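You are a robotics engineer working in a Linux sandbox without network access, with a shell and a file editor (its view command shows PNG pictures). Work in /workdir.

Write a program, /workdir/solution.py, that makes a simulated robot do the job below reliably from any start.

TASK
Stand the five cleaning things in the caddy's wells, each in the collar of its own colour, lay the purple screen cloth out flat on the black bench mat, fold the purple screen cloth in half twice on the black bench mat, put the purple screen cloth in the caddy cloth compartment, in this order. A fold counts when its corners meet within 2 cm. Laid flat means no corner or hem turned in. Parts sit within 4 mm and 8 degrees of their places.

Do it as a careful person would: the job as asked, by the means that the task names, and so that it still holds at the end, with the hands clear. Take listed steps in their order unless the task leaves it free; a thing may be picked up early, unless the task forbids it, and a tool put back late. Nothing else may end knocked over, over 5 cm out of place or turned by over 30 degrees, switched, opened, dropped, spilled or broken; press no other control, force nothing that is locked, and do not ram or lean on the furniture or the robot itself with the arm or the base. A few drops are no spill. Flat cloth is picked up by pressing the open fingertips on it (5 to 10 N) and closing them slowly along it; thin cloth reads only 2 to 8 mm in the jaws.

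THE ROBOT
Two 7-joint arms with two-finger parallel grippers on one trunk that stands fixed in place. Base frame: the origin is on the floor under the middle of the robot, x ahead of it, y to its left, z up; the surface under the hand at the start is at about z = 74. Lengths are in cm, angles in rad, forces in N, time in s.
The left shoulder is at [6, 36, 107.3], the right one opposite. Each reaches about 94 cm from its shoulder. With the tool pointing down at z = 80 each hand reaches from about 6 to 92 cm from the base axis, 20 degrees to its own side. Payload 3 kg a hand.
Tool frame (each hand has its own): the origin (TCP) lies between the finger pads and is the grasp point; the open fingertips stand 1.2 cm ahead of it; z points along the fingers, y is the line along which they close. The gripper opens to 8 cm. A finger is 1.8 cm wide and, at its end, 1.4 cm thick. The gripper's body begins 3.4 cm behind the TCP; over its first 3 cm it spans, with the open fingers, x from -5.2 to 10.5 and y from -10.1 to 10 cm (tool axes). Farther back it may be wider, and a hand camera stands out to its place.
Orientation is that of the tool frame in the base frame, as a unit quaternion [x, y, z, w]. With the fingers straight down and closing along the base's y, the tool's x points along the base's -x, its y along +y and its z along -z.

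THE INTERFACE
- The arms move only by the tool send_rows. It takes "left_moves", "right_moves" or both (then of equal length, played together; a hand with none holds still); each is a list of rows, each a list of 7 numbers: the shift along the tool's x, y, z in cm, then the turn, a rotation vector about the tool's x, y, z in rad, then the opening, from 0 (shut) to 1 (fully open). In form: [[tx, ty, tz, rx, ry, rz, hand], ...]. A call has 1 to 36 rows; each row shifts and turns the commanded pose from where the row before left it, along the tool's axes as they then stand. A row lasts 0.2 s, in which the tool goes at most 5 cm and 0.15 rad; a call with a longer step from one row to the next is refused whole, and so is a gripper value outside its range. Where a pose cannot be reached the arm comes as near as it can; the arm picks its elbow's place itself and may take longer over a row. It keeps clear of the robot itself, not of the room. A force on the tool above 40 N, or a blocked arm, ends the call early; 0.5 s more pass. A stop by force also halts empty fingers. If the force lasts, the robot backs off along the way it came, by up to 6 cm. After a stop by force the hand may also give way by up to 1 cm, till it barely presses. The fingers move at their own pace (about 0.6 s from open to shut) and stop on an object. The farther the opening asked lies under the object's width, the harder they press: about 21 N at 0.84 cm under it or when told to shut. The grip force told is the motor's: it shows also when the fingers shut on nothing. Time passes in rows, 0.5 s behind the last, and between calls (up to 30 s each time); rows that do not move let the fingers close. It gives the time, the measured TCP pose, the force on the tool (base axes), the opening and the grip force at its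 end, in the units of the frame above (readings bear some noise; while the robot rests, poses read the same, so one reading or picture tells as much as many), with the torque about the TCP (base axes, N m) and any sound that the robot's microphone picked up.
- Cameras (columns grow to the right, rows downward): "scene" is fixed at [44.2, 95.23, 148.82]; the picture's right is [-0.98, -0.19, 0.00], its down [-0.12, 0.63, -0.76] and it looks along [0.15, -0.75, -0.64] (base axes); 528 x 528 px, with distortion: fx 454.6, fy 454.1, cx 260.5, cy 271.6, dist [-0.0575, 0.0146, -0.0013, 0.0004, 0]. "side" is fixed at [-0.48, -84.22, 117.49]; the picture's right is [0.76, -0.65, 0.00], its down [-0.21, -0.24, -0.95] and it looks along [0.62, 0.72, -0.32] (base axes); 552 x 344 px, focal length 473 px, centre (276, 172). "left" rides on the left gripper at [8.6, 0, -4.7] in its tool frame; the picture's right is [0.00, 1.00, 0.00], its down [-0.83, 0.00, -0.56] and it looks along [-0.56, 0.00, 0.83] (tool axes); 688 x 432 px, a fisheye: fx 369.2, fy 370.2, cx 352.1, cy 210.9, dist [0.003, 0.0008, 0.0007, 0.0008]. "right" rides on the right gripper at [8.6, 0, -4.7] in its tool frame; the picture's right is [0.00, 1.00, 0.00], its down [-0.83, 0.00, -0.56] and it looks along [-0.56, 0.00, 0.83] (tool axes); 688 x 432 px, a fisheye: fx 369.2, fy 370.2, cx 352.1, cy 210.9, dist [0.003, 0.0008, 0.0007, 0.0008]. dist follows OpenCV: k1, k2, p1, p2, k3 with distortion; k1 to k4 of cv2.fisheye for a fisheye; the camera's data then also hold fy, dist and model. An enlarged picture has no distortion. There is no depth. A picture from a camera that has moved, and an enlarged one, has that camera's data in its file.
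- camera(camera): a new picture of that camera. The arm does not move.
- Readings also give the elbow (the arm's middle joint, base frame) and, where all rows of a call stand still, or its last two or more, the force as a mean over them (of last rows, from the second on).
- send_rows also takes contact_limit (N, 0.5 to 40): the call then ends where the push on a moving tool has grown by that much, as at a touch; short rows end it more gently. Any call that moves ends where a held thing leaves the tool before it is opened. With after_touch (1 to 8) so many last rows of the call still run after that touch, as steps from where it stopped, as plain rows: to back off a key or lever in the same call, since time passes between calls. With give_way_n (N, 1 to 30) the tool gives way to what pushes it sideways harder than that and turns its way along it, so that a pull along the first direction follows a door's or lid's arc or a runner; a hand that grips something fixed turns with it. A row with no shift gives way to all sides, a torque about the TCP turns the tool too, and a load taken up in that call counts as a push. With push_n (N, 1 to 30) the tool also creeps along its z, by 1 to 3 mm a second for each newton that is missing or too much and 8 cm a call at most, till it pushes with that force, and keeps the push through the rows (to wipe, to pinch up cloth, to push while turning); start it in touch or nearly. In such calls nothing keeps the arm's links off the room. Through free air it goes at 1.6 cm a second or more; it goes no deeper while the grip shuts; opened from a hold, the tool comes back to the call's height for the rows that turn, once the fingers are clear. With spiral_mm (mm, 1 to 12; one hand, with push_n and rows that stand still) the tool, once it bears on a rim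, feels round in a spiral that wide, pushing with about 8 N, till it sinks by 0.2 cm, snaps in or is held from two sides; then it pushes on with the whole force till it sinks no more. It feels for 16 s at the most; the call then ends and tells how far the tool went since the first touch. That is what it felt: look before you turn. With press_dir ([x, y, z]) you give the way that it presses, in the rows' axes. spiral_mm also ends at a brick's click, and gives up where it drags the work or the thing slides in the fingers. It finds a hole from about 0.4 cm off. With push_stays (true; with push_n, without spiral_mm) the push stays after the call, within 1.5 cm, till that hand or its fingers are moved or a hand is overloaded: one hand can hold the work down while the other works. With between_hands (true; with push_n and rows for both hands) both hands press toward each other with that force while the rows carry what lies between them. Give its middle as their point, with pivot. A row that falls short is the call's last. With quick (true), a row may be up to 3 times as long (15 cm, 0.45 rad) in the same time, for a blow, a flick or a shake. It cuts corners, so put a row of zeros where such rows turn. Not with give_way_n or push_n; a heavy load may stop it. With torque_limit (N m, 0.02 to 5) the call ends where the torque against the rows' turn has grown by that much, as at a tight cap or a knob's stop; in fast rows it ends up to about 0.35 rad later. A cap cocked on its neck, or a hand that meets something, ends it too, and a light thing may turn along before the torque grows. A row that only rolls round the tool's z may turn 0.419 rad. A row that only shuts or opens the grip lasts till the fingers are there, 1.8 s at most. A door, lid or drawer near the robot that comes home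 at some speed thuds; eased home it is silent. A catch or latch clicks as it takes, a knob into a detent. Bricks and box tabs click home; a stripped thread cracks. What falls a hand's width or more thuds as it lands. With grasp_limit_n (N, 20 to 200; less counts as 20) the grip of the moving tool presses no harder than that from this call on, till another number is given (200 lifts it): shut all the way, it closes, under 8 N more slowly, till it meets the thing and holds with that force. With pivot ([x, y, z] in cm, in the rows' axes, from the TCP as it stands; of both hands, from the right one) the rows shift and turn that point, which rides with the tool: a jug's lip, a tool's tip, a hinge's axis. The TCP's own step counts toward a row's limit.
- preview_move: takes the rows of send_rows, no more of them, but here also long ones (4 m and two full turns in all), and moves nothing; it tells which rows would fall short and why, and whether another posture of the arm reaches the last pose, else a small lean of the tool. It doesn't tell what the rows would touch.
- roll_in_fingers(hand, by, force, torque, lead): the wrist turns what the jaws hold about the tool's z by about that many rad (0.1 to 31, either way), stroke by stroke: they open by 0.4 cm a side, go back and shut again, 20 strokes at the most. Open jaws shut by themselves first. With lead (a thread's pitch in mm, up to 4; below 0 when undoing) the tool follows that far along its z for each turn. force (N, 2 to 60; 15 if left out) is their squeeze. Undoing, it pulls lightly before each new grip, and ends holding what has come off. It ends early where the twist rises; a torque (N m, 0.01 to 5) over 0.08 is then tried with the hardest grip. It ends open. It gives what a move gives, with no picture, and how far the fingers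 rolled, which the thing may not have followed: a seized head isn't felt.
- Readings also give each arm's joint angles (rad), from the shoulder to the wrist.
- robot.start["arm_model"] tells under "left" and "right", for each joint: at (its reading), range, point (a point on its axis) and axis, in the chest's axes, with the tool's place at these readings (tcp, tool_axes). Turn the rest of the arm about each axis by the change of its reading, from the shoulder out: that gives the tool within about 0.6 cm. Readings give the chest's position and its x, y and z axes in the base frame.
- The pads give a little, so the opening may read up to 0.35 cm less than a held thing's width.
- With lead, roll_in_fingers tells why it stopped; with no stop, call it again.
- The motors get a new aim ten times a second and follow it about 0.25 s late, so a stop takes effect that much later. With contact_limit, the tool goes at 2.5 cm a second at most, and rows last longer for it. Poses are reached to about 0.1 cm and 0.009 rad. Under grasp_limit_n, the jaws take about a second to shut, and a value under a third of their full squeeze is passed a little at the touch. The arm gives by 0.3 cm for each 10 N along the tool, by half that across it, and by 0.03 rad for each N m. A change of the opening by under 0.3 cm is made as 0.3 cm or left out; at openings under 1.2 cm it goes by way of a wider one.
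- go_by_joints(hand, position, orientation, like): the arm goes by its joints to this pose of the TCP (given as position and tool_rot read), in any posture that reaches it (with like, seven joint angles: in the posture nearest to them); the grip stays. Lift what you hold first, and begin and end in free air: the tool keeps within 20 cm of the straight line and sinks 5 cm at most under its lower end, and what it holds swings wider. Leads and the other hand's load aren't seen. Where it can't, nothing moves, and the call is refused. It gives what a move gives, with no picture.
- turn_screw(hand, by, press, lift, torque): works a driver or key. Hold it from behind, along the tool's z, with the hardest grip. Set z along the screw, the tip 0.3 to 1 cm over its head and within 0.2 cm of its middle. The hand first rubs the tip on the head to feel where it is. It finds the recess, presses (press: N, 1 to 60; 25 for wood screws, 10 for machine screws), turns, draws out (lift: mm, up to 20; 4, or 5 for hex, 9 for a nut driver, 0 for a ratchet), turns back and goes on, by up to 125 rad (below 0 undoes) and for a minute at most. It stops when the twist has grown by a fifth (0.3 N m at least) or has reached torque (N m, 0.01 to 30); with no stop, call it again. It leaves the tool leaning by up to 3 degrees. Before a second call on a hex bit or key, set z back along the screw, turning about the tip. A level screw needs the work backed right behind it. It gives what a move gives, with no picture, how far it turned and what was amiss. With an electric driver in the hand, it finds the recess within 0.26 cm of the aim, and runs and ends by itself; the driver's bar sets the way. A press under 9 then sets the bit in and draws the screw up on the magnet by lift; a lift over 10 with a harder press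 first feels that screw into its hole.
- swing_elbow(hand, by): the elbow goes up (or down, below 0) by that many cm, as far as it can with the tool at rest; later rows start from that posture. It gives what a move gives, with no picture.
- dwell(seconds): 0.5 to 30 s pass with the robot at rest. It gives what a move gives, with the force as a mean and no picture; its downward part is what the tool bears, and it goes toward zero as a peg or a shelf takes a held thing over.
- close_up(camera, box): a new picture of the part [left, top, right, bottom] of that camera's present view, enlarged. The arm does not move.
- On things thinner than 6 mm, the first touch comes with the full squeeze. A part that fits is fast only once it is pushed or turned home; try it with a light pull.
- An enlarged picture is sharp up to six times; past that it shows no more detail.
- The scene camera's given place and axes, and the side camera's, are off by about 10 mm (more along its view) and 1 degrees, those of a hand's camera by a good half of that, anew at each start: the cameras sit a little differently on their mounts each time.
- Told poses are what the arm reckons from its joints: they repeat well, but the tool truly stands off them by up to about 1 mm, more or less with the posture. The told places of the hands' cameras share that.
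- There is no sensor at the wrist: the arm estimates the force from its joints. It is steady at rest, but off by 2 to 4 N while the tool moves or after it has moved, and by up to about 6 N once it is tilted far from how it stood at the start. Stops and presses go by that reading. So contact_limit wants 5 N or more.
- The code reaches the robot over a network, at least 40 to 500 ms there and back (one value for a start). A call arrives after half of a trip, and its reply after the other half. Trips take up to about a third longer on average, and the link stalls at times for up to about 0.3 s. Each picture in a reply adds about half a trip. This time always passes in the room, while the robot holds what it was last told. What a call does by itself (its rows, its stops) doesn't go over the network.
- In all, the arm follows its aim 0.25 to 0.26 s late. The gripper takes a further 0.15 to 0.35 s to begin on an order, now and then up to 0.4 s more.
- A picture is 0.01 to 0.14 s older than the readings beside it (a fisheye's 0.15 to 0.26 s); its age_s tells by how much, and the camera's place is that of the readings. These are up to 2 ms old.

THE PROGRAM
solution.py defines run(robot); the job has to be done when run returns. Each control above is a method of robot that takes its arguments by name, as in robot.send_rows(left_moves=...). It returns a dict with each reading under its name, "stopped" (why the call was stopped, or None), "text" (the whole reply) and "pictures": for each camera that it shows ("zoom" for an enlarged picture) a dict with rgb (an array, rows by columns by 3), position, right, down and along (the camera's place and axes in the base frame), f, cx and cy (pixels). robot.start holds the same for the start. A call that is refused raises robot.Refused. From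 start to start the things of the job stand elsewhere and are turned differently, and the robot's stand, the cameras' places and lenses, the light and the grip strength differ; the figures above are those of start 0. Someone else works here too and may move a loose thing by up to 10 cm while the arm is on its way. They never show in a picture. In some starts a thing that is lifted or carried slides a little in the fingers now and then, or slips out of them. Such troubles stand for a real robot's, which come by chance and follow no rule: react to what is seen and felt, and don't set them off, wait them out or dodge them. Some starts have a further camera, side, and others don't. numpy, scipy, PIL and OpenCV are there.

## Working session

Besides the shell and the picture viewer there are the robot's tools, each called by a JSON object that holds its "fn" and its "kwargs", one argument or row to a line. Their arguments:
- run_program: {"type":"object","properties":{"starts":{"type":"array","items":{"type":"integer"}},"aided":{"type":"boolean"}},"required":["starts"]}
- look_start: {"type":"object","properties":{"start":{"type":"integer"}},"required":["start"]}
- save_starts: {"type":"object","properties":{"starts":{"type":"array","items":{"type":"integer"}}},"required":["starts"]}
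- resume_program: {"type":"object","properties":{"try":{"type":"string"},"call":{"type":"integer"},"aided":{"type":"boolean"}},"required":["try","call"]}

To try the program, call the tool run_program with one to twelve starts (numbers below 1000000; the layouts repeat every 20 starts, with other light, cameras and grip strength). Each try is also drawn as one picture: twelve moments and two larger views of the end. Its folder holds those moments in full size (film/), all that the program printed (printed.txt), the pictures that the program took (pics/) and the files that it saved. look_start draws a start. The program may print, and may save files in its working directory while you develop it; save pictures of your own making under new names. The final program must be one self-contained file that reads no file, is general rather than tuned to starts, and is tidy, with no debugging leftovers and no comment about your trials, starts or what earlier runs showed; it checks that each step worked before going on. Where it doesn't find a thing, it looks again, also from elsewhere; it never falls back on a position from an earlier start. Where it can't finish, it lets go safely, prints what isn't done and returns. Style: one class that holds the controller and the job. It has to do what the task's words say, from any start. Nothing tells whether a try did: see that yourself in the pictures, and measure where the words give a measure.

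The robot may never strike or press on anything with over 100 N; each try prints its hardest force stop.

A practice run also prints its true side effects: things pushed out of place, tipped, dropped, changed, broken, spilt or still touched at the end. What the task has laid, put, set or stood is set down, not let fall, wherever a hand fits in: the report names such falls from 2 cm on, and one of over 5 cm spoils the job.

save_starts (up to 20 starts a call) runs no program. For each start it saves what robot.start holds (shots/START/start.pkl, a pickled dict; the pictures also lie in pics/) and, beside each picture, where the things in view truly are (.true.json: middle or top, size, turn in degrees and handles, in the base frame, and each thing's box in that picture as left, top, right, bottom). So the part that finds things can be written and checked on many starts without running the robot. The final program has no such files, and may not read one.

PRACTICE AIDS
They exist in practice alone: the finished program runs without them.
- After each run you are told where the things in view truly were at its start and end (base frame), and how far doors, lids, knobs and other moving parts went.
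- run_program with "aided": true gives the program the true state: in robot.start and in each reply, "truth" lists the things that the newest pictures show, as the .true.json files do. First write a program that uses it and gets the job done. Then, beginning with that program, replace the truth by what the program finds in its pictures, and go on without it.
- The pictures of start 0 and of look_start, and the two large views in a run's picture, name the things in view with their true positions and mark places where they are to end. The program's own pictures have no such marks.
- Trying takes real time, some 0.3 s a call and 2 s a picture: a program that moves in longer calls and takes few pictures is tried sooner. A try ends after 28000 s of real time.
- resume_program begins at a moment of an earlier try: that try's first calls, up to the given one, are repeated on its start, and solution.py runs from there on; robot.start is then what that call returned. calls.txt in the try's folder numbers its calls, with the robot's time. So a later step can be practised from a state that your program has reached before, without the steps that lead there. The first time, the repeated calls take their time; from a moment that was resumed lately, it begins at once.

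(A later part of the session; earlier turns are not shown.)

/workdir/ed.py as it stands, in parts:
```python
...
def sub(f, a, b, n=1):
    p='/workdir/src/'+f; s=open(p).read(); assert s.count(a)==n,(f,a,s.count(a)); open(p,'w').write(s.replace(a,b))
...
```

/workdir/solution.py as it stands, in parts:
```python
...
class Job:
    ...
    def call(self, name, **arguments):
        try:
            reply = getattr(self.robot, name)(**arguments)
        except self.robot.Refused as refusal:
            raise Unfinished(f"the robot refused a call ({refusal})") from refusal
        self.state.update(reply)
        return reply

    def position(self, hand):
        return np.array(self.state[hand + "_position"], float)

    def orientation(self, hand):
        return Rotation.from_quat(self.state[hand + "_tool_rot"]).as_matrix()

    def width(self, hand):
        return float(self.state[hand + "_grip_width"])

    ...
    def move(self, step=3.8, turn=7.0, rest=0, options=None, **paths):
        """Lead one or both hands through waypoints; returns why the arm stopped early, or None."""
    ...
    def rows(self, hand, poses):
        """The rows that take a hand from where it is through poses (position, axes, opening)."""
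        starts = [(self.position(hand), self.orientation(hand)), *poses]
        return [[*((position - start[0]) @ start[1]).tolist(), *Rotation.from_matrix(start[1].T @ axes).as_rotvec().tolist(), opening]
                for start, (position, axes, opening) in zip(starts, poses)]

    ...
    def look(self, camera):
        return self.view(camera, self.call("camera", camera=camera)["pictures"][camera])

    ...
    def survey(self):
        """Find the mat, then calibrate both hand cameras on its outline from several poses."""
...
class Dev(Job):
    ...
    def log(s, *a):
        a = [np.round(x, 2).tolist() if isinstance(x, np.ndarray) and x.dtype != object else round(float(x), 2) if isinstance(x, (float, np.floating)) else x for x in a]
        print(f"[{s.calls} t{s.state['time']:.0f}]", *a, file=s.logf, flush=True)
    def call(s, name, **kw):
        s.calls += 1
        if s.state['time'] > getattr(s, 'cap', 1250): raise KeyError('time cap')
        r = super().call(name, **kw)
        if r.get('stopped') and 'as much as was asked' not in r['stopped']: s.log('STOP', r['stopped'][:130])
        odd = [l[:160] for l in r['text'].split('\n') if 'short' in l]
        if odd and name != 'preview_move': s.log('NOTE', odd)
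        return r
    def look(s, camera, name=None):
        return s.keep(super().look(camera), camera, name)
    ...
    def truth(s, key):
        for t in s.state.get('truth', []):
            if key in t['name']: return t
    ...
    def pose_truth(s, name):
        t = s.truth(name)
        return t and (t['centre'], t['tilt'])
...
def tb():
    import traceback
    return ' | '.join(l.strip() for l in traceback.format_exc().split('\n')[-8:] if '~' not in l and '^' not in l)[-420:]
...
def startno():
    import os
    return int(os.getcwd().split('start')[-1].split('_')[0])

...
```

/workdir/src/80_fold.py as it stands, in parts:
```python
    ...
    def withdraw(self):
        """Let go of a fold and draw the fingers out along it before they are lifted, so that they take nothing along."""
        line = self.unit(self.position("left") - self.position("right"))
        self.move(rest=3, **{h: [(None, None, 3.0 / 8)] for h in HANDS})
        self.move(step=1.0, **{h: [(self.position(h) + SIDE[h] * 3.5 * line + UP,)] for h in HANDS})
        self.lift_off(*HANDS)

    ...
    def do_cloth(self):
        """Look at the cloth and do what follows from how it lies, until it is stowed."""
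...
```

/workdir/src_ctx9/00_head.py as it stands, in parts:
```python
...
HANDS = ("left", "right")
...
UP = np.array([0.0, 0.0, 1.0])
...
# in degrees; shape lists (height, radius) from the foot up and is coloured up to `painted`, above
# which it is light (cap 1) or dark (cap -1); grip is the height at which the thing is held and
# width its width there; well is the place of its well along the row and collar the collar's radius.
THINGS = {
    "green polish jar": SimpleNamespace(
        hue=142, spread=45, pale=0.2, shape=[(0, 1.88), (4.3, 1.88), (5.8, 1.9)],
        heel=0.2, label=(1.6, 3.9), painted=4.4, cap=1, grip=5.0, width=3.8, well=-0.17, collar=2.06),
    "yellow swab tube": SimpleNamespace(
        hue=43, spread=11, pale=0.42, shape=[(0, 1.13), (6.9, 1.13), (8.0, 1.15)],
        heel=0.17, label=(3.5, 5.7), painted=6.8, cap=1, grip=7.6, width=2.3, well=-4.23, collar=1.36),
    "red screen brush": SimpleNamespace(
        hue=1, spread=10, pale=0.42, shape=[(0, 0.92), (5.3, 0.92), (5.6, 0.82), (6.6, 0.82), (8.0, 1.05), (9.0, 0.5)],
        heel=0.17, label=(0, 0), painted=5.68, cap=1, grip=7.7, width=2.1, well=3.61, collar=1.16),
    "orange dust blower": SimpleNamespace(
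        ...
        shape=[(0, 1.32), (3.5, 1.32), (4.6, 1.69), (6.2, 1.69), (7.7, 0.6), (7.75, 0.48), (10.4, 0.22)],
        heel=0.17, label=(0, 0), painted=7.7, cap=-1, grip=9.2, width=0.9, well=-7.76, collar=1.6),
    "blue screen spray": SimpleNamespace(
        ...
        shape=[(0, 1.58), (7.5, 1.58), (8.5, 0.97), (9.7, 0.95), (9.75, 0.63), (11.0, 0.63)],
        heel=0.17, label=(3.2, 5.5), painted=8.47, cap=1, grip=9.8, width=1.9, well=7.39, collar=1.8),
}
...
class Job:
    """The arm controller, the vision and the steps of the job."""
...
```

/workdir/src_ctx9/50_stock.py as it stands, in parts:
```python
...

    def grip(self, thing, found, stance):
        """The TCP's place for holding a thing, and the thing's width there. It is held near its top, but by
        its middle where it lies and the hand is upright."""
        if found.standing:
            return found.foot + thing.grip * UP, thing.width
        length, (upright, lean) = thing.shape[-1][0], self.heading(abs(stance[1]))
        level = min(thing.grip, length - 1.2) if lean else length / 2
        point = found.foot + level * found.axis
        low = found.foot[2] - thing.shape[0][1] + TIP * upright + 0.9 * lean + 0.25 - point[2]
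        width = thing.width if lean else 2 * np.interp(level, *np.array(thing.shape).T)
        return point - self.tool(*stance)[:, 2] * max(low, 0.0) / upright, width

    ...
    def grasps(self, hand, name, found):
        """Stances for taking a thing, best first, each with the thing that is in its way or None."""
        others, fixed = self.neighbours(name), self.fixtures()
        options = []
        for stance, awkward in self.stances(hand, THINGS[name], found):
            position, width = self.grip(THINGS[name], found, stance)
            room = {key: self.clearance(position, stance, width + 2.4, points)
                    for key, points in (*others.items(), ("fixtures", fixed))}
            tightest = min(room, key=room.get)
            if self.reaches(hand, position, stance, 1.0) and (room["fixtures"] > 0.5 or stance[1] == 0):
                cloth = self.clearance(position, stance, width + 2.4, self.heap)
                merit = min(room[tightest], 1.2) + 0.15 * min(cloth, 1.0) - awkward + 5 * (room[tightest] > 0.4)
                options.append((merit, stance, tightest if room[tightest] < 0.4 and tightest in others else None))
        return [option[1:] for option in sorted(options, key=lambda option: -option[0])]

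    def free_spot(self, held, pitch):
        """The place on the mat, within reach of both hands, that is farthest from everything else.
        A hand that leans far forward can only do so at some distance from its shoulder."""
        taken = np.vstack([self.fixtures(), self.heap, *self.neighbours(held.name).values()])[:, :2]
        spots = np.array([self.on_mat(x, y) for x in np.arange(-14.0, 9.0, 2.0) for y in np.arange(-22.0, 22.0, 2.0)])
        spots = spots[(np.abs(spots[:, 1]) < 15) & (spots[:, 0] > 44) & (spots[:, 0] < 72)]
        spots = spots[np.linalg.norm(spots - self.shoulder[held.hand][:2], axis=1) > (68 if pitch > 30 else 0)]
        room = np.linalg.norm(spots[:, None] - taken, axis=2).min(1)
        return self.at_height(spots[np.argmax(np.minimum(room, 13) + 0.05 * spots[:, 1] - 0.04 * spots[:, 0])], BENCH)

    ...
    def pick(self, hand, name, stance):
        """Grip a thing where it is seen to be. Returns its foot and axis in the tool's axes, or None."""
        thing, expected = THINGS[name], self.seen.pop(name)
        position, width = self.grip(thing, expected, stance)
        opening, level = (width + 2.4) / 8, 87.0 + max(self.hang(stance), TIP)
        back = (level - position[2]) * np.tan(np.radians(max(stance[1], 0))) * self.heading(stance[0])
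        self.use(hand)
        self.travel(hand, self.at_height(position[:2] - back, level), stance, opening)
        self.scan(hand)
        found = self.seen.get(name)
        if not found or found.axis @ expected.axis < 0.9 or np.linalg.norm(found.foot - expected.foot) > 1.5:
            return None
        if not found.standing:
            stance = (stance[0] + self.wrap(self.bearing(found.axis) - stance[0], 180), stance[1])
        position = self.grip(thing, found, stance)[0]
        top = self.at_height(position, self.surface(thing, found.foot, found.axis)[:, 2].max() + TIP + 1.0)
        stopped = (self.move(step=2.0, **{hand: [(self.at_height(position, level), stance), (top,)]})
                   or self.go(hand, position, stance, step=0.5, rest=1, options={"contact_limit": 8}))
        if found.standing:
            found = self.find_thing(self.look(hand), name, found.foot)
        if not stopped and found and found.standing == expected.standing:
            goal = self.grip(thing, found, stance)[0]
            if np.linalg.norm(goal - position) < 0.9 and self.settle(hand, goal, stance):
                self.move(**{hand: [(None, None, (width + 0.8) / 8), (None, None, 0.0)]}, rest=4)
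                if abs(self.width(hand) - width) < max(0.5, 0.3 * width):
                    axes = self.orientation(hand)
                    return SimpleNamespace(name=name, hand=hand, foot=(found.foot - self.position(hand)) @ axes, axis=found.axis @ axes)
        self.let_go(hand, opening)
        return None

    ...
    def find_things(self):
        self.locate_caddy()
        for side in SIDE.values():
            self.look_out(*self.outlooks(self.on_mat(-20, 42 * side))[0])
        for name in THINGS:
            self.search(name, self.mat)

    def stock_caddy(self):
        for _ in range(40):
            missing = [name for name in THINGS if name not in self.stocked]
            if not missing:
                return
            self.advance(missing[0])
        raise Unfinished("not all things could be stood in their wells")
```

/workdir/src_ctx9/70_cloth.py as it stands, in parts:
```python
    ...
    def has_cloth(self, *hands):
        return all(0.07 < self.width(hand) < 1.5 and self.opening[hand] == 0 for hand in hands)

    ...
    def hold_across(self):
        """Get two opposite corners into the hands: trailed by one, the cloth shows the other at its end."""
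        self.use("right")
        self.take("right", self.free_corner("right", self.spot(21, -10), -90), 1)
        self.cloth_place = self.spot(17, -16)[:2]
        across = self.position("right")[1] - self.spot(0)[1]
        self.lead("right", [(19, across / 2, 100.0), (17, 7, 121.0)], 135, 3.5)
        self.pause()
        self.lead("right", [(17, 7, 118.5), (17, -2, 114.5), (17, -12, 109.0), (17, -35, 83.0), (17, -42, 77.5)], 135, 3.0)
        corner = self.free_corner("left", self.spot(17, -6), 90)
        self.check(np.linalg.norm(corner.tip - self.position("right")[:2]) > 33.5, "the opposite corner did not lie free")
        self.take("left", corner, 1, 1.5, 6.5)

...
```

```bash
cd /workdir && grep -n "self.grip(" src/*.py | cut -c1-170 && python3 - <<'E'
from ed import *
sub('00_head.py',"""# which it is light (cap 1) or dark (cap -1); grip is the height at which the thing is held and
# width its width there; well is the place of its well along the row and collar the collar's radius.""",
"""# which it is light (cap 1) or dark (cap -1); grip is the height at which the left hand, which has to
# fit in between the wells, and the right hand hold the thing, and width its width there; well is the
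# place of its well along the row and collar the collar's radius.""")
sub('00_head.py',"grip=5.0,","grip=(5.0, 4.0),")
sub('00_head.py',"grip=7.6,","grip=(7.4, 6.0),")
sub('00_head.py',"grip=7.7,","grip=(7.7, 7.7),")
sub('00_head.py',"grip=9.2,","grip=(9.2, 9.2),")
sub('00_head.py',"grip=9.8,","grip=(9.8, 9.8),")
sub('50_stock.py',"def grip(self, thing, found, stance):","def grip(self, hand, thing, found, stance):")
sub('50_stock.py',"found.foot + thing.grip * UP, thing.width","found.foot + thing.grip[HANDS.index(hand)] * UP, thing.width")
sub('50_stock.py',"min(thing.grip, length - 1.2)","min(thing.grip[0], length - 1.2)")
sub('50_stock.py',"self.grip(THINGS[name], found, stance)","self.grip(hand, THINGS[name], found, stance)")
sub('50_stock.py',"self.grip(thing, expected, stance)","self.grip(hand, thing, expected, stance)")
sub('50_stock.py',"self.grip(thing, found, stance)","self.grip(hand, thing, found, stance)",2)
sub('50_stock.py',"+ 0.05 * spots[:, 1] - 0.04 * spots[:, 0])]","+ 0.05 * spots[:, 1] - 0.06 * np.abs(spots[:, 0] - self.mat[0] + 8))]")
sub('70_cloth.py',"> 33.5, \"the opposite","> 28.0, \"the opposite")
sub('80_fold.py',"self.move(rest=3, **{h: [(None, None, 3.0 / 8)] for h in HANDS})","self.move(rest=3, **{h: [(self.position(h) + 0.3 * UP, None, 3.0 / 8)] for h in HANDS})")
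E
cat > exp4.py <<'E'
DROPS = {0: ('green', 'left', 0.62), 1: ('red', 'left', 0.62), 2: ('blue', 'right', 0.2), 3: ('blue', 'left', 0.25),
         4: ('orange', 'right', 0.25), 5: ('yellow', 'left', 0.62), 6: ('red', 'left', 0.3), 7: ('green', 'left', 0.25),
         8: ('blue', 'left', 0.8), 9: ('orange', 'left', 0.62), 10: ('yellow', 'right', 0.25), 11: ('red', 'left', 0.85)}
STARTS = [64, 84, 104, 69, 89, 109, 74, 94, 114, 60, 78, 67]
def run(robot):
    j = Dev(robot); n = startno(); j.cap = 1150
    what, hand, frac = DROPS[STARTS.index(n)]; armed = [True, False]
    def carry(h, held, route, stance):
        armed[1] = armed[0] and what in held.name and h == hand
        return Dev.carry(j, h, held, route, stance)
    def send(rows, **o):
        import inspect
        f = inspect.stack()[1]
        if armed[1] and f.function == 'move' and f.frame.f_locals['step'] == 2.5:
            armed[:] = [False, False]; r = rows[hand]; k = max(1, int(len(r) * frac) - 2)
            r = r[:k] + [[*x[:6], (j.width(hand) + 1.2) / 8] for x in r[k:k + 3]]
            Dev.send(j, {hand: r}); j.call('dwell', seconds=1.5); Job.look(j, 'scene')
            j.log('DROPPED', what, 'from', j.position(hand), 'now', j.pose_truth(what), (j.truth(what) or {}).get('turn'))
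            j.state['stopped'] = 'dropped'
            return 'dropped'
        return Dev.send(j, rows, **o)
    j.carry, j.send = carry, send
    def hang():
        Job.look(j, 'scene'); t = j.truth('purple')
        return t and np.round(np.sort(j.position('right')[2] - np.array(t['own_corners'])[:, 2]), 1).tolist()
    def shake(hands, way, cycles):
        steps = [-0.5] + [1, -1] * cycles + [0.5, 0]
        j.send({h: [[*(s * np.array(way) @ j.orientation(h)).tolist(), 0, 0, 0, 0] for s in steps] for h in hands}, quick=True)
        Job.pause(j)
    def pause():
        import inspect
        where = inspect.stack()[1].function
        Job.pause(j)
        if where == 'toss': return
        hands = [h for h in HANDS if j.has_cloth(h)]; out = [hang()]
        ways = [(0, 0, 9.0), (9.0, 0, 0)]
        if n % 3 == 0: ways = ways[::-1]
        for way in ways:
            shake(hands, way, 4); out += ['V' if way[2] else 'H', hang()]
        j.log('HANG', where, *out)
    j.pause = pause
    try:
        j.survey(); j.find_things()
        try: j.stock_caddy()
        except Unfinished as e: j.log(tb())
        j.cloth_place = j.heap[:, :2].mean(0) if len(j.heap) else None
        j.cap = min(j.cap, j.state['time'] + 620)
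        j.do_cloth(); j.log('DONE')
    except Exception as e:
        j.log(tb())
    j.log('END')
E
python3 dev.py exp4.py && python3 -c "import ast;ast.parse(open('solution.py').read())"; grep -n "\.grip\b" solution.py | cut -c1-150
```

```text
src/50_stock.py:67:            position, width = self.grip(THINGS[name], found, stance)
src/50_stock.py:129:        position, width = self.grip(thing, expected, stance)
src/50_stock.py:140:        position = self.grip(thing, found, stance)[0]
src/50_stock.py:147:            goal = self.grip(thing, found, stance)[0]
695:            return found.foot + thing.grip[HANDS.index(hand)] * UP, thing.width
697:        level = min(thing.grip[0], length - 1.2) if lean else length / 2
719:            position, width = self.grip(hand, THINGS[name], found, stance)
781:        position, width = self.grip(hand, thing, expected, stance)
792:        position = self.grip(hand, thing, found, stance)[0]
799:            goal = self.grip(hand, thing, found, stance)[0]
```

{"fn": "run_program", "kwargs": {
  "starts": [64,84,104,69,89,109,74,94,114,60,78,67],
  "aided": true
}}

```text
start 64: the program ran to its end; ended at 825 s after 382 calls; force stops 0; side effects: none; picture: runs/056_start64/film.png
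truly, at the start (base frame, cm): blue screen spray middle [47.3, -37.8, 79.5], turned 33.0 degrees; red screen brush middle [49.3, 45.7, 78.5], turned -85.0 degrees; green polish jar middle [47.3, 37.3, 76.9], turned -100.0 degrees; yellow swab tube middle [45.0, -48.3, 78.0], turned 116.0 degrees; orange dust blower middle [91.5, -34.7, 79.2], turned 56.0 degrees; purple screen cloth middle [66.7, -43.5, 76.2], its own corners [[62.6, -32.7, 76.5], [68.1, -41.2, 74.1], [72.1, -45.5, 74.2], [63.6, -35.9, 78.2]], 18% lying open; black bench mat top [66.4, 1.0, 74.0], turned -90.0 degrees; caddy cloth compartment top [62.6, 43.5, 74.5], turned 90.0 degrees; screen care caddy middle [65.2, 43.5, 75.5], turned -90.0 degrees
truly, at the end (base frame, cm): blue screen spray middle [75.1, 50.9, 80.0], turned 28.0 degrees; red screen brush middle [75.2, 47.2, 79.0], turned -85.0 degrees; green polish jar middle [75.1, 43.3, 77.4], turned -62.0 degrees; yellow swab tube middle [75.2, 39.3, 78.5], turned 85.0 degrees; orange dust blower middle [75.2, 35.7, 79.7], turned 59.0 degrees; purple screen cloth middle [62.5, 44.0, 74.8], its own corners [[69.6, 36.2, 74.6], [69.3, 36.6, 74.6], [69.5, 37.0, 74.9], [69.6, 36.3, 74.7]], 26% lying open; black bench mat top [66.4, 1.0, 74.0], turned -90.0 degrees; caddy cloth compartment top [62.6, 43.5, 74.5], turned 90.0 degrees; screen care caddy middle [65.2, 43.5, 75.5], turned -90.0 degrees; caddy leaflet middle [89.6, 53.2, 87.3], turned -90.0 degrees; grey replacement remote middle [53.7, 65.5, 74.9], turned 2.0 degrees; red tape gun middle [61.0, 76.1, 76.9], turned 0.0 degrees

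start 84: the program ran to its end; ended at 819 s after 387 calls; force stops 0; side effects: none; picture: runs/056_start84/film.png
truly, at the start (base frame, cm): blue screen spray middle [47.2, -37.8, 79.5], turned 33.0 degrees; red screen brush middle [49.3, 45.6, 78.5], turned -85.0 degrees; green polish jar middle [47.4, 37.2, 76.9], turned -100.0 degrees; yellow swab tube middle [44.9, -48.3, 78.0], turned 116.0 degrees; orange dust blower middle [91.5, -34.7, 79.2], turned 56.0 degrees; purple screen cloth middle [66.6, -43.5, 76.2], its own corners [[62.6, -32.7, 76.5], [68.1, -41.2, 74.1], [72.1, -45.5, 74.2], [63.6, -36.0, 78.2]], 18% lying open; black bench mat top [66.4, 1.0, 74.0], turned -90.0 degrees; caddy cloth compartment top [62.6, 43.5, 74.5], turned 90.0 degrees; screen care caddy middle [65.2, 43.5, 75.5], turned -90.0 degrees; green signal board middle [58.2, -74.0, 76.3], turned 0.0 degrees
truly, at the end (base frame, cm): blue screen spray middle [75.1, 50.8, 80.0], turned 34.0 degrees; red screen brush middle [75.1, 47.0, 79.0], turned -86.0 degrees; green polish jar middle [75.1, 43.2, 77.4], turned -145.0 degrees; yellow swab tube middle [75.1, 39.2, 78.5], turned 86.0 degrees; orange dust blower middle [75.2, 35.6, 79.7], turned 56.0 degrees; purple screen cloth middle [62.6, 43.9, 74.8], its own corners [[69.5, 36.1, 74.7], [69.2, 36.3, 74.6], [70.3, 36.4, 74.8], [70.1, 36.2, 74.7]], 26% lying open; black bench mat top [66.4, 1.0, 74.0], turned -90.0 degrees; caddy cloth compartment top [62.6, 43.5, 74.5], turned 90.0 degrees; screen care caddy middle [65.2, 43.5, 75.5], turned -90.0 degrees; caddy leaflet middle [89.6, 53.2, 87.3], turned -90.0 degrees; grey replacement remote middle [53.7, 65.5, 74.9], turned 2.0 degrees;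 red tape gun middle [61.1, 76.0, 76.9], turned 0.0 degrees

start 104: the program ran to its end; ended at 1025 s after 437 calls; force stops 0; side effects: none; picture: runs/056_start104/film.png
truly, at the start (base frame, cm): blue screen spray middle [47.2, -37.8, 79.5], turned 33.0 degrees; red screen brush middle [49.3, 45.6, 78.5], turned -85.0 degrees; green polish jar middle [47.4, 37.2, 76.9], turned -100.0 degrees; yellow swab tube middle [44.9, -48.3, 78.0], turned 116.0 degrees; orange dust blower middle [91.5, -34.7, 79.2], turned 56.0 degrees; purple screen cloth middle [66.6, -43.5, 76.2], its own corners [[62.6, -32.7, 76.5], [68.1, -41.2, 74.1], [72.1, -45.5, 74.2], [63.6, -36.0, 78.2]], 18% lying open; black bench mat top [66.4, 1.0, 74.0], turned -90.0 degrees; caddy cloth compartment top [62.6, 43.5, 74.5], turned 90.0 degrees; screen care caddy middle [65.2, 43.5, 75.5], turned -90.0 degrees
truly, at the end (base frame, cm): blue screen spray middle [75.1, 50.8, 80.0], turned -45.0 degrees; red screen brush middle [75.1, 47.1, 79.0], turned -85.0 degrees; green polish jar middle [75.1, 43.1, 77.4], turned -131.0 degrees; yellow swab tube middle [75.2, 39.1, 78.5], turned 86.0 degrees; orange dust blower middle [75.2, 35.7, 79.7], turned 56.0 degrees; purple screen cloth middle [55.1, -1.9, 74.1], its own corners [[47.8, -17.8, 74.2], [48.0, -17.6, 74.3], [47.9, 14.1, 74.1], [47.9, 13.7, 74.1]], 51% lying open; black bench mat top [66.4, 1.0, 74.0], turned -90.0 degrees; caddy cloth compartment top [62.6, 43.5, 74.5], turned 90.0 degrees; screen care caddy middle [65.2, 43.5, 75.5], turned -90.0 degrees; grey replacement remote middle [53.7, 65.5, 74.9], turned 2.0 degrees

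start 69: the program ran to its end; ended at 1154 s after 470 calls; force stops 0; side effects: sc cloth is still touched; picture: runs/056_start69/film.png
truly, at the start (base frame, cm): blue screen spray middle [36.8, -44.6, 79.5], turned 125.0 degrees; red screen brush middle [36.2, 27.3, 78.5], turned -118.0 degrees; green polish jar middle [36.5, 42.0, 76.9], turned 132.0 degrees; yellow swab tube middle [37.6, -55.0, 78.0], turned 137.0 degrees; orange dust blower middle [70.1, -44.0, 79.2], turned 25.0 degrees; purple screen cloth middle [54.7, -46.4, 76.6], its own corners [[47.6, -37.8, 75.5], [53.1, -46.2, 74.1], [62.5, -48.9, 74.2], [48.9, -40.2, 77.5]], 16% lying open; black bench mat top [56.4, -9.0, 74.0], turned -90.0 degrees; caddy cloth compartment top [52.6, 33.5, 74.5], turned 90.0 degrees; caddy leaflet middle [79.7, 38.1, 87.3], turned -91.0 degrees; screen care caddy middle [55.2, 33.5, 75.5], turned -90.0 degrees
truly, at the end (base frame, cm): blue screen spray middle [65.0, 40.8, 80.0], turned 39.0 degrees; red screen brush middle [65.0, 37.1, 79.0], turned 167.0 degrees; green polish jar middle [65.1, 33.2, 77.4], turned -153.0 degrees; yellow swab tube middle [64.9, 29.2, 78.5], turned 116.0 degrees; orange dust blower middle [65.0, 25.7, 79.7], turned 27.0 degrees; purple screen cloth middle [50.0, -4.5, 75.0], its own corners [[50.2, 6.6, 74.1], [53.2, -14.0, 74.1], [50.9, -17.9, 75.2], [52.7, 5.7, 74.1]], 24% lying open; black bench mat top [56.4, -9.0, 74.0], turned -90.0 degrees; caddy cloth compartment top [52.4, 33.5, 74.5], turned 90.0 degrees; backlight pan middle [53.5, -9.0, 45.3], turned -90.0 degrees; grey replacement remote middle [43.7, 55.5, 74.9], turned 2.0 degrees; screen care caddy middle [55.0, 33.5, 75.5],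 turned -90.0 degrees; green feed bar middle [36.9, 4.0, 45.7], turned 0.0 degrees; green job board middle [60.7, -9.0, 44.0], turned -90.0 degrees; short light strip middle [53.9, 15.0, 45.6], turned 180.0 degrees; short light strip middle [53.9, 19.6, 45.6], turned 0.0 degrees; red tape gun middle [51.1, 66.0, 76.9], turned 0.0 degrees
truly, parts that move: brown carton right bottom flap turns from 90 (shut) to 0 (open) degrees: -0 at the start, -0 to -0 on the way, -0 at the end; brown carton right wall turns from 90 (shut) to 0 (open) degrees: 2 at the start, 2 to 2 on the way, 2 at the end

start 89: the program ran to its end; ended at 975 s after 434 calls; force stops 0; side effects: sc cloth is still touched; picture: runs/056_start89/film.png
truly, at the start (base frame, cm): blue screen spray middle [36.8, -44.6, 79.5], turned 125.0 degrees; red screen brush middle [36.2, 27.3, 78.5], turned -118.0 degrees; green polish jar middle [36.5, 42.0, 76.9], turned 132.0 degrees; yellow swab tube middle [37.6, -55.0, 78.0], turned 137.0 degrees; orange dust blower middle [70.1, -44.0, 79.2], turned 25.0 degrees; purple screen cloth middle [54.7, -46.4, 76.6], its own corners [[47.6, -37.8, 75.5], [53.1, -46.2, 74.1], [62.5, -48.9, 74.2], [48.9, -40.2, 77.5]], 16% lying open; black bench mat top [56.4, -9.0, 74.0], turned -90.0 degrees; caddy cloth compartment top [52.6, 33.5, 74.5], turned 90.0 degrees
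truly, at the end (base frame, cm): blue screen spray middle [65.1, 40.9, 80.0], turned 51.0 degrees; red screen brush middle [65.2, 37.1, 79.0], turned 167.0 degrees; green polish jar middle [65.1, 33.3, 77.4], turned -154.0 degrees; yellow swab tube middle [65.1, 29.2, 78.5], turned 93.0 degrees; orange dust blower middle [65.2, 25.6, 79.7], turned -94.0 degrees; purple screen cloth middle [46.2, 3.9, 100.4], its own corners [[48.2, 0.2, 118.7], [38.7, 3.7, 94.8], [51.5, 4.3, 81.9], [42.0, 6.7, 93.0]], 10% lying open; black bench mat top [56.4, -9.0, 74.0], turned -90.0 degrees; caddy cloth compartment top [52.6, 33.5, 74.5], turned 90.0 degrees; grey replacement remote middle [43.7, 55.5, 74.9], turned 2.0 degrees; screen care caddy middle [55.2, 33.5, 75.5], turned -90.0 degrees; red tape gun middle [51.1, 66.0, 76.9], turned 0.0 degrees; caddy leaflet middle [79.7, 38.1, 87.3], turned -91.0 degrees
truly, parts that move: brown carton right bottom flap turns from 90 (shut) to 0 (open) degrees: -0 at the start, -0 to -0 on the way, -0 at the end; brown carton right wall turns from 90 (shut) to 0 (open) degrees: 2 at the start, 2 to 2 on the way, 2 at the end; brown carton back bottom flap turns from 90 (shut) to 0 (open) degrees: 0 at the start, 0 to 0 on the way, 0 at the end

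start 109: the program ran to its end; ended at 1020 s after 442 calls; force stops 3, the hardest at 40 N; side effects: sc cloth is still touched; picture: runs/056_start109/film.png
truly, at the start (base frame, cm): blue screen spray middle [36.8, -44.6, 79.5], turned 125.0 degrees; red screen brush middle [36.2, 27.3, 78.5], turned -118.0 degrees; green polish jar middle [36.4, 42.0, 76.9], turned 132.0 degrees; yellow swab tube middle [37.6, -54.9, 78.0], turned 137.0 degrees; orange dust blower middle [70.1, -44.0, 79.2], turned 25.0 degrees; purple screen cloth middle [54.7, -46.3, 76.6], its own corners [[47.7, -37.8, 75.5], [53.1, -46.2, 74.1], [62.5, -48.8, 74.2], [48.9, -40.1, 77.5]], 16% lying open; black bench mat top [56.5, -9.0, 74.0], turned -90.0 degrees; caddy cloth compartment top [52.6, 33.5, 74.5], turned 90.0 degrees; screen care caddy middle [55.2, 33.5, 75.5], turned -90.0 degrees; caddy leaflet middle [79.7, 38.1, 87.3], turned -91.0 degrees
truly, at the end (base frame, cm): blue screen spray middle [65.1, 40.9, 80.0], turned 50.0 degrees; red screen brush middle [65.1, 37.1, 79.0], turned 167.0 degrees; green polish jar middle [65.1, 33.2, 77.4], turned 176.0 degrees; yellow swab tube middle [65.1, 29.2, 78.5], turned 91.0 degrees; orange dust blower middle [65.1, 25.6, 79.7], turned 26.0 degrees; purple screen cloth middle [58.4, -5.5, 74.9], its own corners [[61.2, 14.1, 75.7], [47.0, -4.9, 74.5], [65.5, -24.0, 75.4], [45.6, -3.1, 75.2]], 42% lying open; black bench mat top [56.5, -9.0, 74.0], turned -90.0 degrees; caddy cloth compartment top [52.6, 33.5, 74.5], turned 90.0 degrees; green feed bar middle [36.9, 4.0, 45.7], turned 0.0 degrees; green job board middle [60.7, -9.0, 44.0], turned -90.0 degrees; screen care caddy middle [55.2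, 33.5, 75.5], turned -90.0 degrees
truly, parts that move: brown carton right bottom flap turns from 90 (shut) to 0 (open) degrees: -0 at the start, -0 to -0 on the way, -0 at the end; brown carton right wall turns from 90 (shut) to 0 (open) degrees: 2 at the start, 2 to 2 on the way, 2 at the end; brown carton back bottom flap turns from 90 (shut) to 0 (open) degrees: 0 at the start, 0 to 0 on the way, 0 at the end; brown carton back wall turns from 90 (shut) to 0 (open) degrees: 178 at the start, 178 to 178 on the way, 178 at the end; brown carton right top flap turns from 90 (shut) to 0 (open) degrees: -0 at the start, -0 to -0 on the way, -0 at the end

start 74: the program ran to its end; ended at 1014 s after 462 calls; force stops 0; side effects: none; picture: runs/056_start74/film.png
truly, at the start (base frame, cm): blue screen spray middle [44.0, -36.5, 79.5], turned 14.0 degrees; red screen brush middle [44.8, 45.5, 78.5], turned -96.0 degrees; green polish jar middle [47.3, 34.6, 76.9], turned 151.0 degrees; yellow swab tube middle [51.1, -47.0, 78.0], turned -176.0 degrees; orange dust blower middle [93.2, -43.1, 79.2], turned 143.0 degrees; purple screen cloth middle [63.8, -41.0, 76.2], its own corners [[57.4, -31.9, 76.2], [63.8, -38.8, 74.1], [71.1, -40.7, 74.2], [61.8, -36.6, 76.4]], 18% lying open; black bench mat top [66.4, 1.0, 74.0], turned -90.0 degrees; caddy cloth compartment top [62.6, 43.5, 74.5], turned 90.0 degrees; screen care caddy middle [65.2, 43.5, 75.5], turned -90.0 degrees
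truly, at the end (base frame, cm): blue screen spray middle [75.1, 50.9, 80.0], turned 14.0 degrees; red screen brush middle [75.1, 47.1, 79.0], turned 101.0 degrees; green polish jar middle [75.1, 43.3, 77.4], turned 91.0 degrees; yellow swab tube middle [75.2, 39.3, 78.5], turned 154.0 degrees; orange dust blower middle [75.2, 35.6, 79.7], turned 143.0 degrees; purple screen cloth middle [49.3, -2.1, 72.8], its own corners [[62.8, -18.2, 74.8], [40.4, -15.9, 65.0], [40.8, 13.5, 66.1], [64.1, 13.1, 74.1]], 77% lying open; black bench mat top [66.4, 1.0, 74.0], turned -90.0 degrees; caddy cloth compartment top [62.6, 43.5, 74.5], turned 90.0 degrees; screen care caddy middle [65.2, 43.5, 75.5], turned -90.0 degrees

start 94: the program ran to its end; ended at 897 s after 400 calls; force stops 0; side effects: none; picture: runs/056_start94/film.png
truly, at the start (base frame, cm): blue screen spray middle [44.0, -36.5, 79.5], turned 14.0 degrees; red screen brush middle [44.8, 45.5, 78.5], turned -96.0 degrees; green polish jar middle [47.2, 34.6, 76.9], turned 151.0 degrees; yellow swab tube middle [51.2, -46.9, 78.0], turned -176.0 degrees; orange dust blower middle [93.2, -43.1, 79.2], turned 143.0 degrees; purple screen cloth middle [63.8, -41.0, 76.2], its own corners [[57.5, -31.9, 76.2], [63.8, -38.7, 74.1], [71.2, -40.7, 74.2], [61.8, -36.6, 76.4]], 18% lying open; black bench mat top [66.4, 1.0, 74.0], turned -90.0 degrees; caddy cloth compartment top [62.6, 43.5, 74.5], turned 90.0 degrees
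truly, at the end (base frame, cm): blue screen spray middle [75.1, 50.9, 80.0], turned 13.0 degrees; red screen brush middle [75.2, 47.1, 79.0], turned -96.0 degrees; green polish jar middle [75.2, 43.3, 77.4], turned -45.0 degrees; yellow swab tube middle [75.2, 39.3, 78.5], turned 154.0 degrees; orange dust blower middle [75.2, 35.8, 79.7], turned 143.0 degrees; purple screen cloth middle [62.2, 43.2, 74.8], its own corners [[68.6, 34.7, 75.3], [68.4, 35.9, 74.6], [69.6, 36.0, 75.3], [68.9, 34.9, 75.4]], 27% lying open; black bench mat top [66.4, 1.0, 74.0], turned -90.0 degrees; caddy cloth compartment top [62.6, 43.5, 74.5], turned 90.0 degrees; screen care caddy middle [65.2, 43.5, 75.5], turned -90.0 degrees; caddy leaflet middle [89.6, 54.0, 87.3], turned -90.0 degrees; grey replacement remote middle [53.7, 65.5, 74.9], turned 2.0 degrees; red tape gun middle [61.0, 76.1, 76.9], turned 0.0 degrees

start 114: the program ran to its end; ended at 941 s after 450 calls; force stops 0; side effects: none; picture: runs/056_start114/film.png
truly, at the start (base frame, cm): blue screen spray middle [44.0, -36.5, 79.5], turned 14.0 degrees; red screen brush middle [44.8, 45.5, 78.5], turned -96.0 degrees; green polish jar middle [47.2, 34.6, 76.9], turned 151.0 degrees; yellow swab tube middle [51.2, -46.9, 78.0], turned -176.0 degrees; orange dust blower middle [93.2, -43.1, 79.2], turned 143.0 degrees; purple screen cloth middle [63.8, -41.0, 76.2], its own corners [[57.5, -31.9, 76.2], [63.8, -38.7, 74.1], [71.2, -40.7, 74.2], [61.8, -36.6, 76.4]], 18% lying open; black bench mat top [66.4, 1.0, 74.0], turned -90.0 degrees; caddy cloth compartment top [62.6, 43.5, 74.5], turned 90.0 degrees; screen care caddy middle [65.2, 43.5, 75.5], turned -90.0 degrees
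truly, at the end (base frame, cm): blue screen spray middle [75.1, 50.9, 80.0], turned 21.0 degrees; red screen brush middle [75.0, 47.1, 79.0], turned -96.0 degrees; green polish jar middle [75.1, 43.3, 77.4], turned 91.0 degrees; yellow swab tube middle [75.1, 39.2, 78.5], turned 153.0 degrees; orange dust blower middle [75.1, 35.8, 79.7], turned 142.0 degrees; purple screen cloth middle [60.0, 1.6, 75.3], its own corners [[57.2, -18.6, 74.1], [61.3, 3.5, 74.1], [60.2, 6.6, 74.1], [61.9, 4.0, 75.5]], 26% lying open; black bench mat top [66.4, 1.0, 74.0], turned -90.0 degrees; caddy cloth compartment top [62.5, 43.5, 74.5], turned 90.0 degrees; screen care caddy middle [65.1, 43.5, 75.5], turned -90.0 degrees; grey replacement remote middle [53.7, 65.5, 74.9], turned 2.0 degrees

start 60: the program ran to its end; ended at 1030 s after 488 calls; force stops 3, the hardest at 40 N; side effects: none; picture: runs/056_start60/film.png
truly, at the start (base frame, cm): blue screen spray middle [46.2, -47.1, 79.5], turned -112.0 degrees; red screen brush middle [45.6, 38.8, 78.5], turned -114.0 degrees; green polish jar middle [47.3, 32.2, 76.9], turned 23.0 degrees; yellow swab tube middle [47.9, -37.4, 78.0], turned 66.0 degrees; orange dust blower middle [80.0, -42.7, 79.2], turned -68.0 degrees; purple screen cloth middle [64.8, -40.8, 76.1], its own corners [[56.8, -34.7, 76.5], [64.1, -39.6, 74.1], [70.8, -41.8, 74.1], [63.9, -32.5, 74.1]], 19% lying open; black bench mat top [66.5, -4.0, 74.0], turned -90.0 degrees; caddy cloth compartment top [62.6, 38.5, 74.5], turned 90.0 degrees; screen care caddy middle [65.2, 38.5, 75.5], turned -90.0 degrees
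truly, at the end (base frame, cm): blue screen spray middle [46.2, -47.1, 79.5], turned -112.0 degrees; red screen brush middle [75.1, 42.1, 79.0], turned -113.0 degrees; green polish jar middle [75.2, 38.3, 77.4], turned -52.0 degrees; yellow swab tube middle [75.1, 34.2, 78.5], turned 126.0 degrees; orange dust blower middle [54.7, 36.1, 76.2], turned -167.0 degrees; purple screen cloth middle [62.8, 38.4, 75.1], its own corners [[70.6, 31.5, 75.1], [70.4, 31.8, 74.6], [69.9, 30.2, 75.0], [69.7, 30.3, 75.1]], 24% lying open; black bench mat top [66.5, -4.0, 74.0], turned -90.0 degrees; caddy cloth compartment top [62.6, 38.5, 74.5], turned 90.0 degrees; screen care caddy middle [65.2, 38.5, 75.5], turned -90.0 degrees; caddy leaflet middle [89.5, 47.3, 87.3], turned -91.0 degrees; grey replacement remote middle [53.7, 60.5, 74.9], turned 2.0 degrees; red tape gun middle [61.0, 71.1, 76.9], turned 0.0 degrees

start 78: the program ran to its end; ended at 996 s after 444 calls; force stops 0; side effects: sc cloth is still touched; picture: runs/056_start78/film.png
truly, at the start (base frame, cm): blue screen spray middle [47.9, -47.0, 79.5], turned 46.0 degrees; red screen brush middle [48.9, 37.8, 78.5], turned -72.0 degrees; green polish jar middle [46.8, 52.2, 76.9], turned 129.0 degrees; yellow swab tube middle [46.7, -39.4, 78.0], turned 26.0 degrees; orange dust blower middle [83.5, -38.1, 79.2], turned 66.0 degrees; purple screen cloth middle [64.1, -41.6, 76.1], its own corners [[61.7, -30.0, 76.5], [65.4, -39.0, 74.0], [72.5, -45.5, 74.1], [61.6, -35.9, 77.3]], 20% lying open; black bench mat top [66.4, 1.0, 74.0], turned -90.0 degrees; caddy cloth compartment top [62.6, 43.5, 74.5], turned 90.0 degrees; screen care caddy middle [65.2, 43.5, 75.5], turned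 -90.0 degrees
truly, at the end (base frame, cm): blue screen spray middle [75.1, 50.9, 80.0], turned 45.0 degrees; red screen brush middle [75.1, 47.1, 79.0], turned -72.0 degrees; green polish jar middle [75.1, 43.3, 77.4], turned 130.0 degrees; yellow swab tube middle [75.2, 39.2, 78.5], turned -27.0 degrees; orange dust blower middle [75.1, 35.7, 79.7], turned 66.0 degrees; purple screen cloth middle [55.1, -28.6, 75.4], its own corners [[52.2, -23.4, 74.1], [56.5, -42.5, 77.0], [61.3, -28.1, 74.9], [55.6, -11.1, 74.1]], 34% lying open; black bench mat top [66.4, 1.0, 74.0], turned -90.0 degrees; caddy cloth compartment top [62.6, 43.5, 74.5], turned 90.0 degrees; green signal board middle [58.2, -74.0, 76.3], turned 0.0 degrees; short light strip middle [63.9, -18.4, 45.6], turned 180.0 degrees; black end rail middle [63.7, -23.2, 44.6], turned -90.0 degrees; black end rail middle [63.7, -27.8, 44.6], turned -90.0 degrees; backlight pan middle [63.5, 1.0, 45.3], turned -90.0 degrees; slim speaker middle [73.2, -78.5, 75.2], turned -87.0 degrees; brown supply board middle [58.2, -83.0, 76.8], turned 0.0 degrees; green job board middle [70.7, 1.0, 44.0], turned -90.0 degrees
truly, parts that move: brown carton right bottom flap turns from 90 (shut) to 0 (open) degrees: -0 at the start, -0 to -0 on the way, -0 at the end; brown carton right wall turns from 90 (shut) to 0 (open) degrees: 2 at the start, 2 to 2 on the way, 2 at the end; brown carton back bottom flap turns from 90 (shut) to 0 (open) degrees: 0 at the start, 0 to 0 on the way, 0 at the end

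start 67: the program ran to its end; ended at 953 s after 448 calls; force stops 0; side effects: none; picture: runs/056_start67/film.png
truly, at the start (base frame, cm): blue screen spray middle [49.1, -35.5, 79.5], turned 11.0 degrees; red screen brush middle [47.2, 45.0, 78.5], turned -73.0 degrees; green polish jar middle [45.9, 50.3, 76.9], turned 178.0 degrees; yellow swab tube middle [73.3, -47.1, 78.0], turned -119.0 degrees; orange dust blower middle [85.0, -34.5, 79.2], turned -141.0 degrees; purple screen cloth middle [60.2, -44.7, 76.0], its own corners [[55.2, -34.9, 76.9], [61.2, -42.7, 74.1], [67.1, -46.8, 74.1], [60.3, -38.4, 76.3]], 19% lying open; black bench mat top [66.4, 1.0, 74.0], turned -90.0 degrees; caddy cloth compartment top [62.6, 43.5, 74.5], turned 90.0 degrees; screen care caddy middle [65.2, 43.5, 75.5], turned -90.0 degrees
truly, at the end (base frame, cm): blue screen spray middle [75.1, 50.9, 80.0], turned 10.0 degrees; red screen brush middle [75.1, 47.0, 79.0], turned -87.0 degrees; green polish jar middle [75.1, 43.2, 77.4], turned -122.0 degrees; yellow swab tube middle [75.1, 39.2, 78.5], turned -119.0 degrees; orange dust blower middle [75.1, 35.7, 79.7], turned 134.0 degrees; purple screen cloth middle [62.4, 42.8, 75.0], its own corners [[69.4, 35.9, 75.2], [69.2, 35.9, 74.7], [68.7, 34.0, 75.9], [67.9, 34.0, 75.8]], 26% lying open; black bench mat top [66.4, 1.0, 74.0], turned -90.0 degrees; caddy cloth compartment top [62.6, 43.5, 74.5], turned 90.0 degrees; screen care caddy middle [65.2, 43.5, 75.5], turned -90.0 degrees; caddy leaflet middle [90.0, 56.2, 87.3], turned -90.0 degrees; grey replacement remote middle [53.7, 65.5, 74.9], turned 2.0 degrees; red tape gun middle [61.0, 76.1, 76.9], turned 0.0 degrees
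truly, parts that move: brown carton right bottom flap turns from 90 (shut) to 0 (open) degrees: -0 at the start, -0 to -0 on the way, -0 at the end
```

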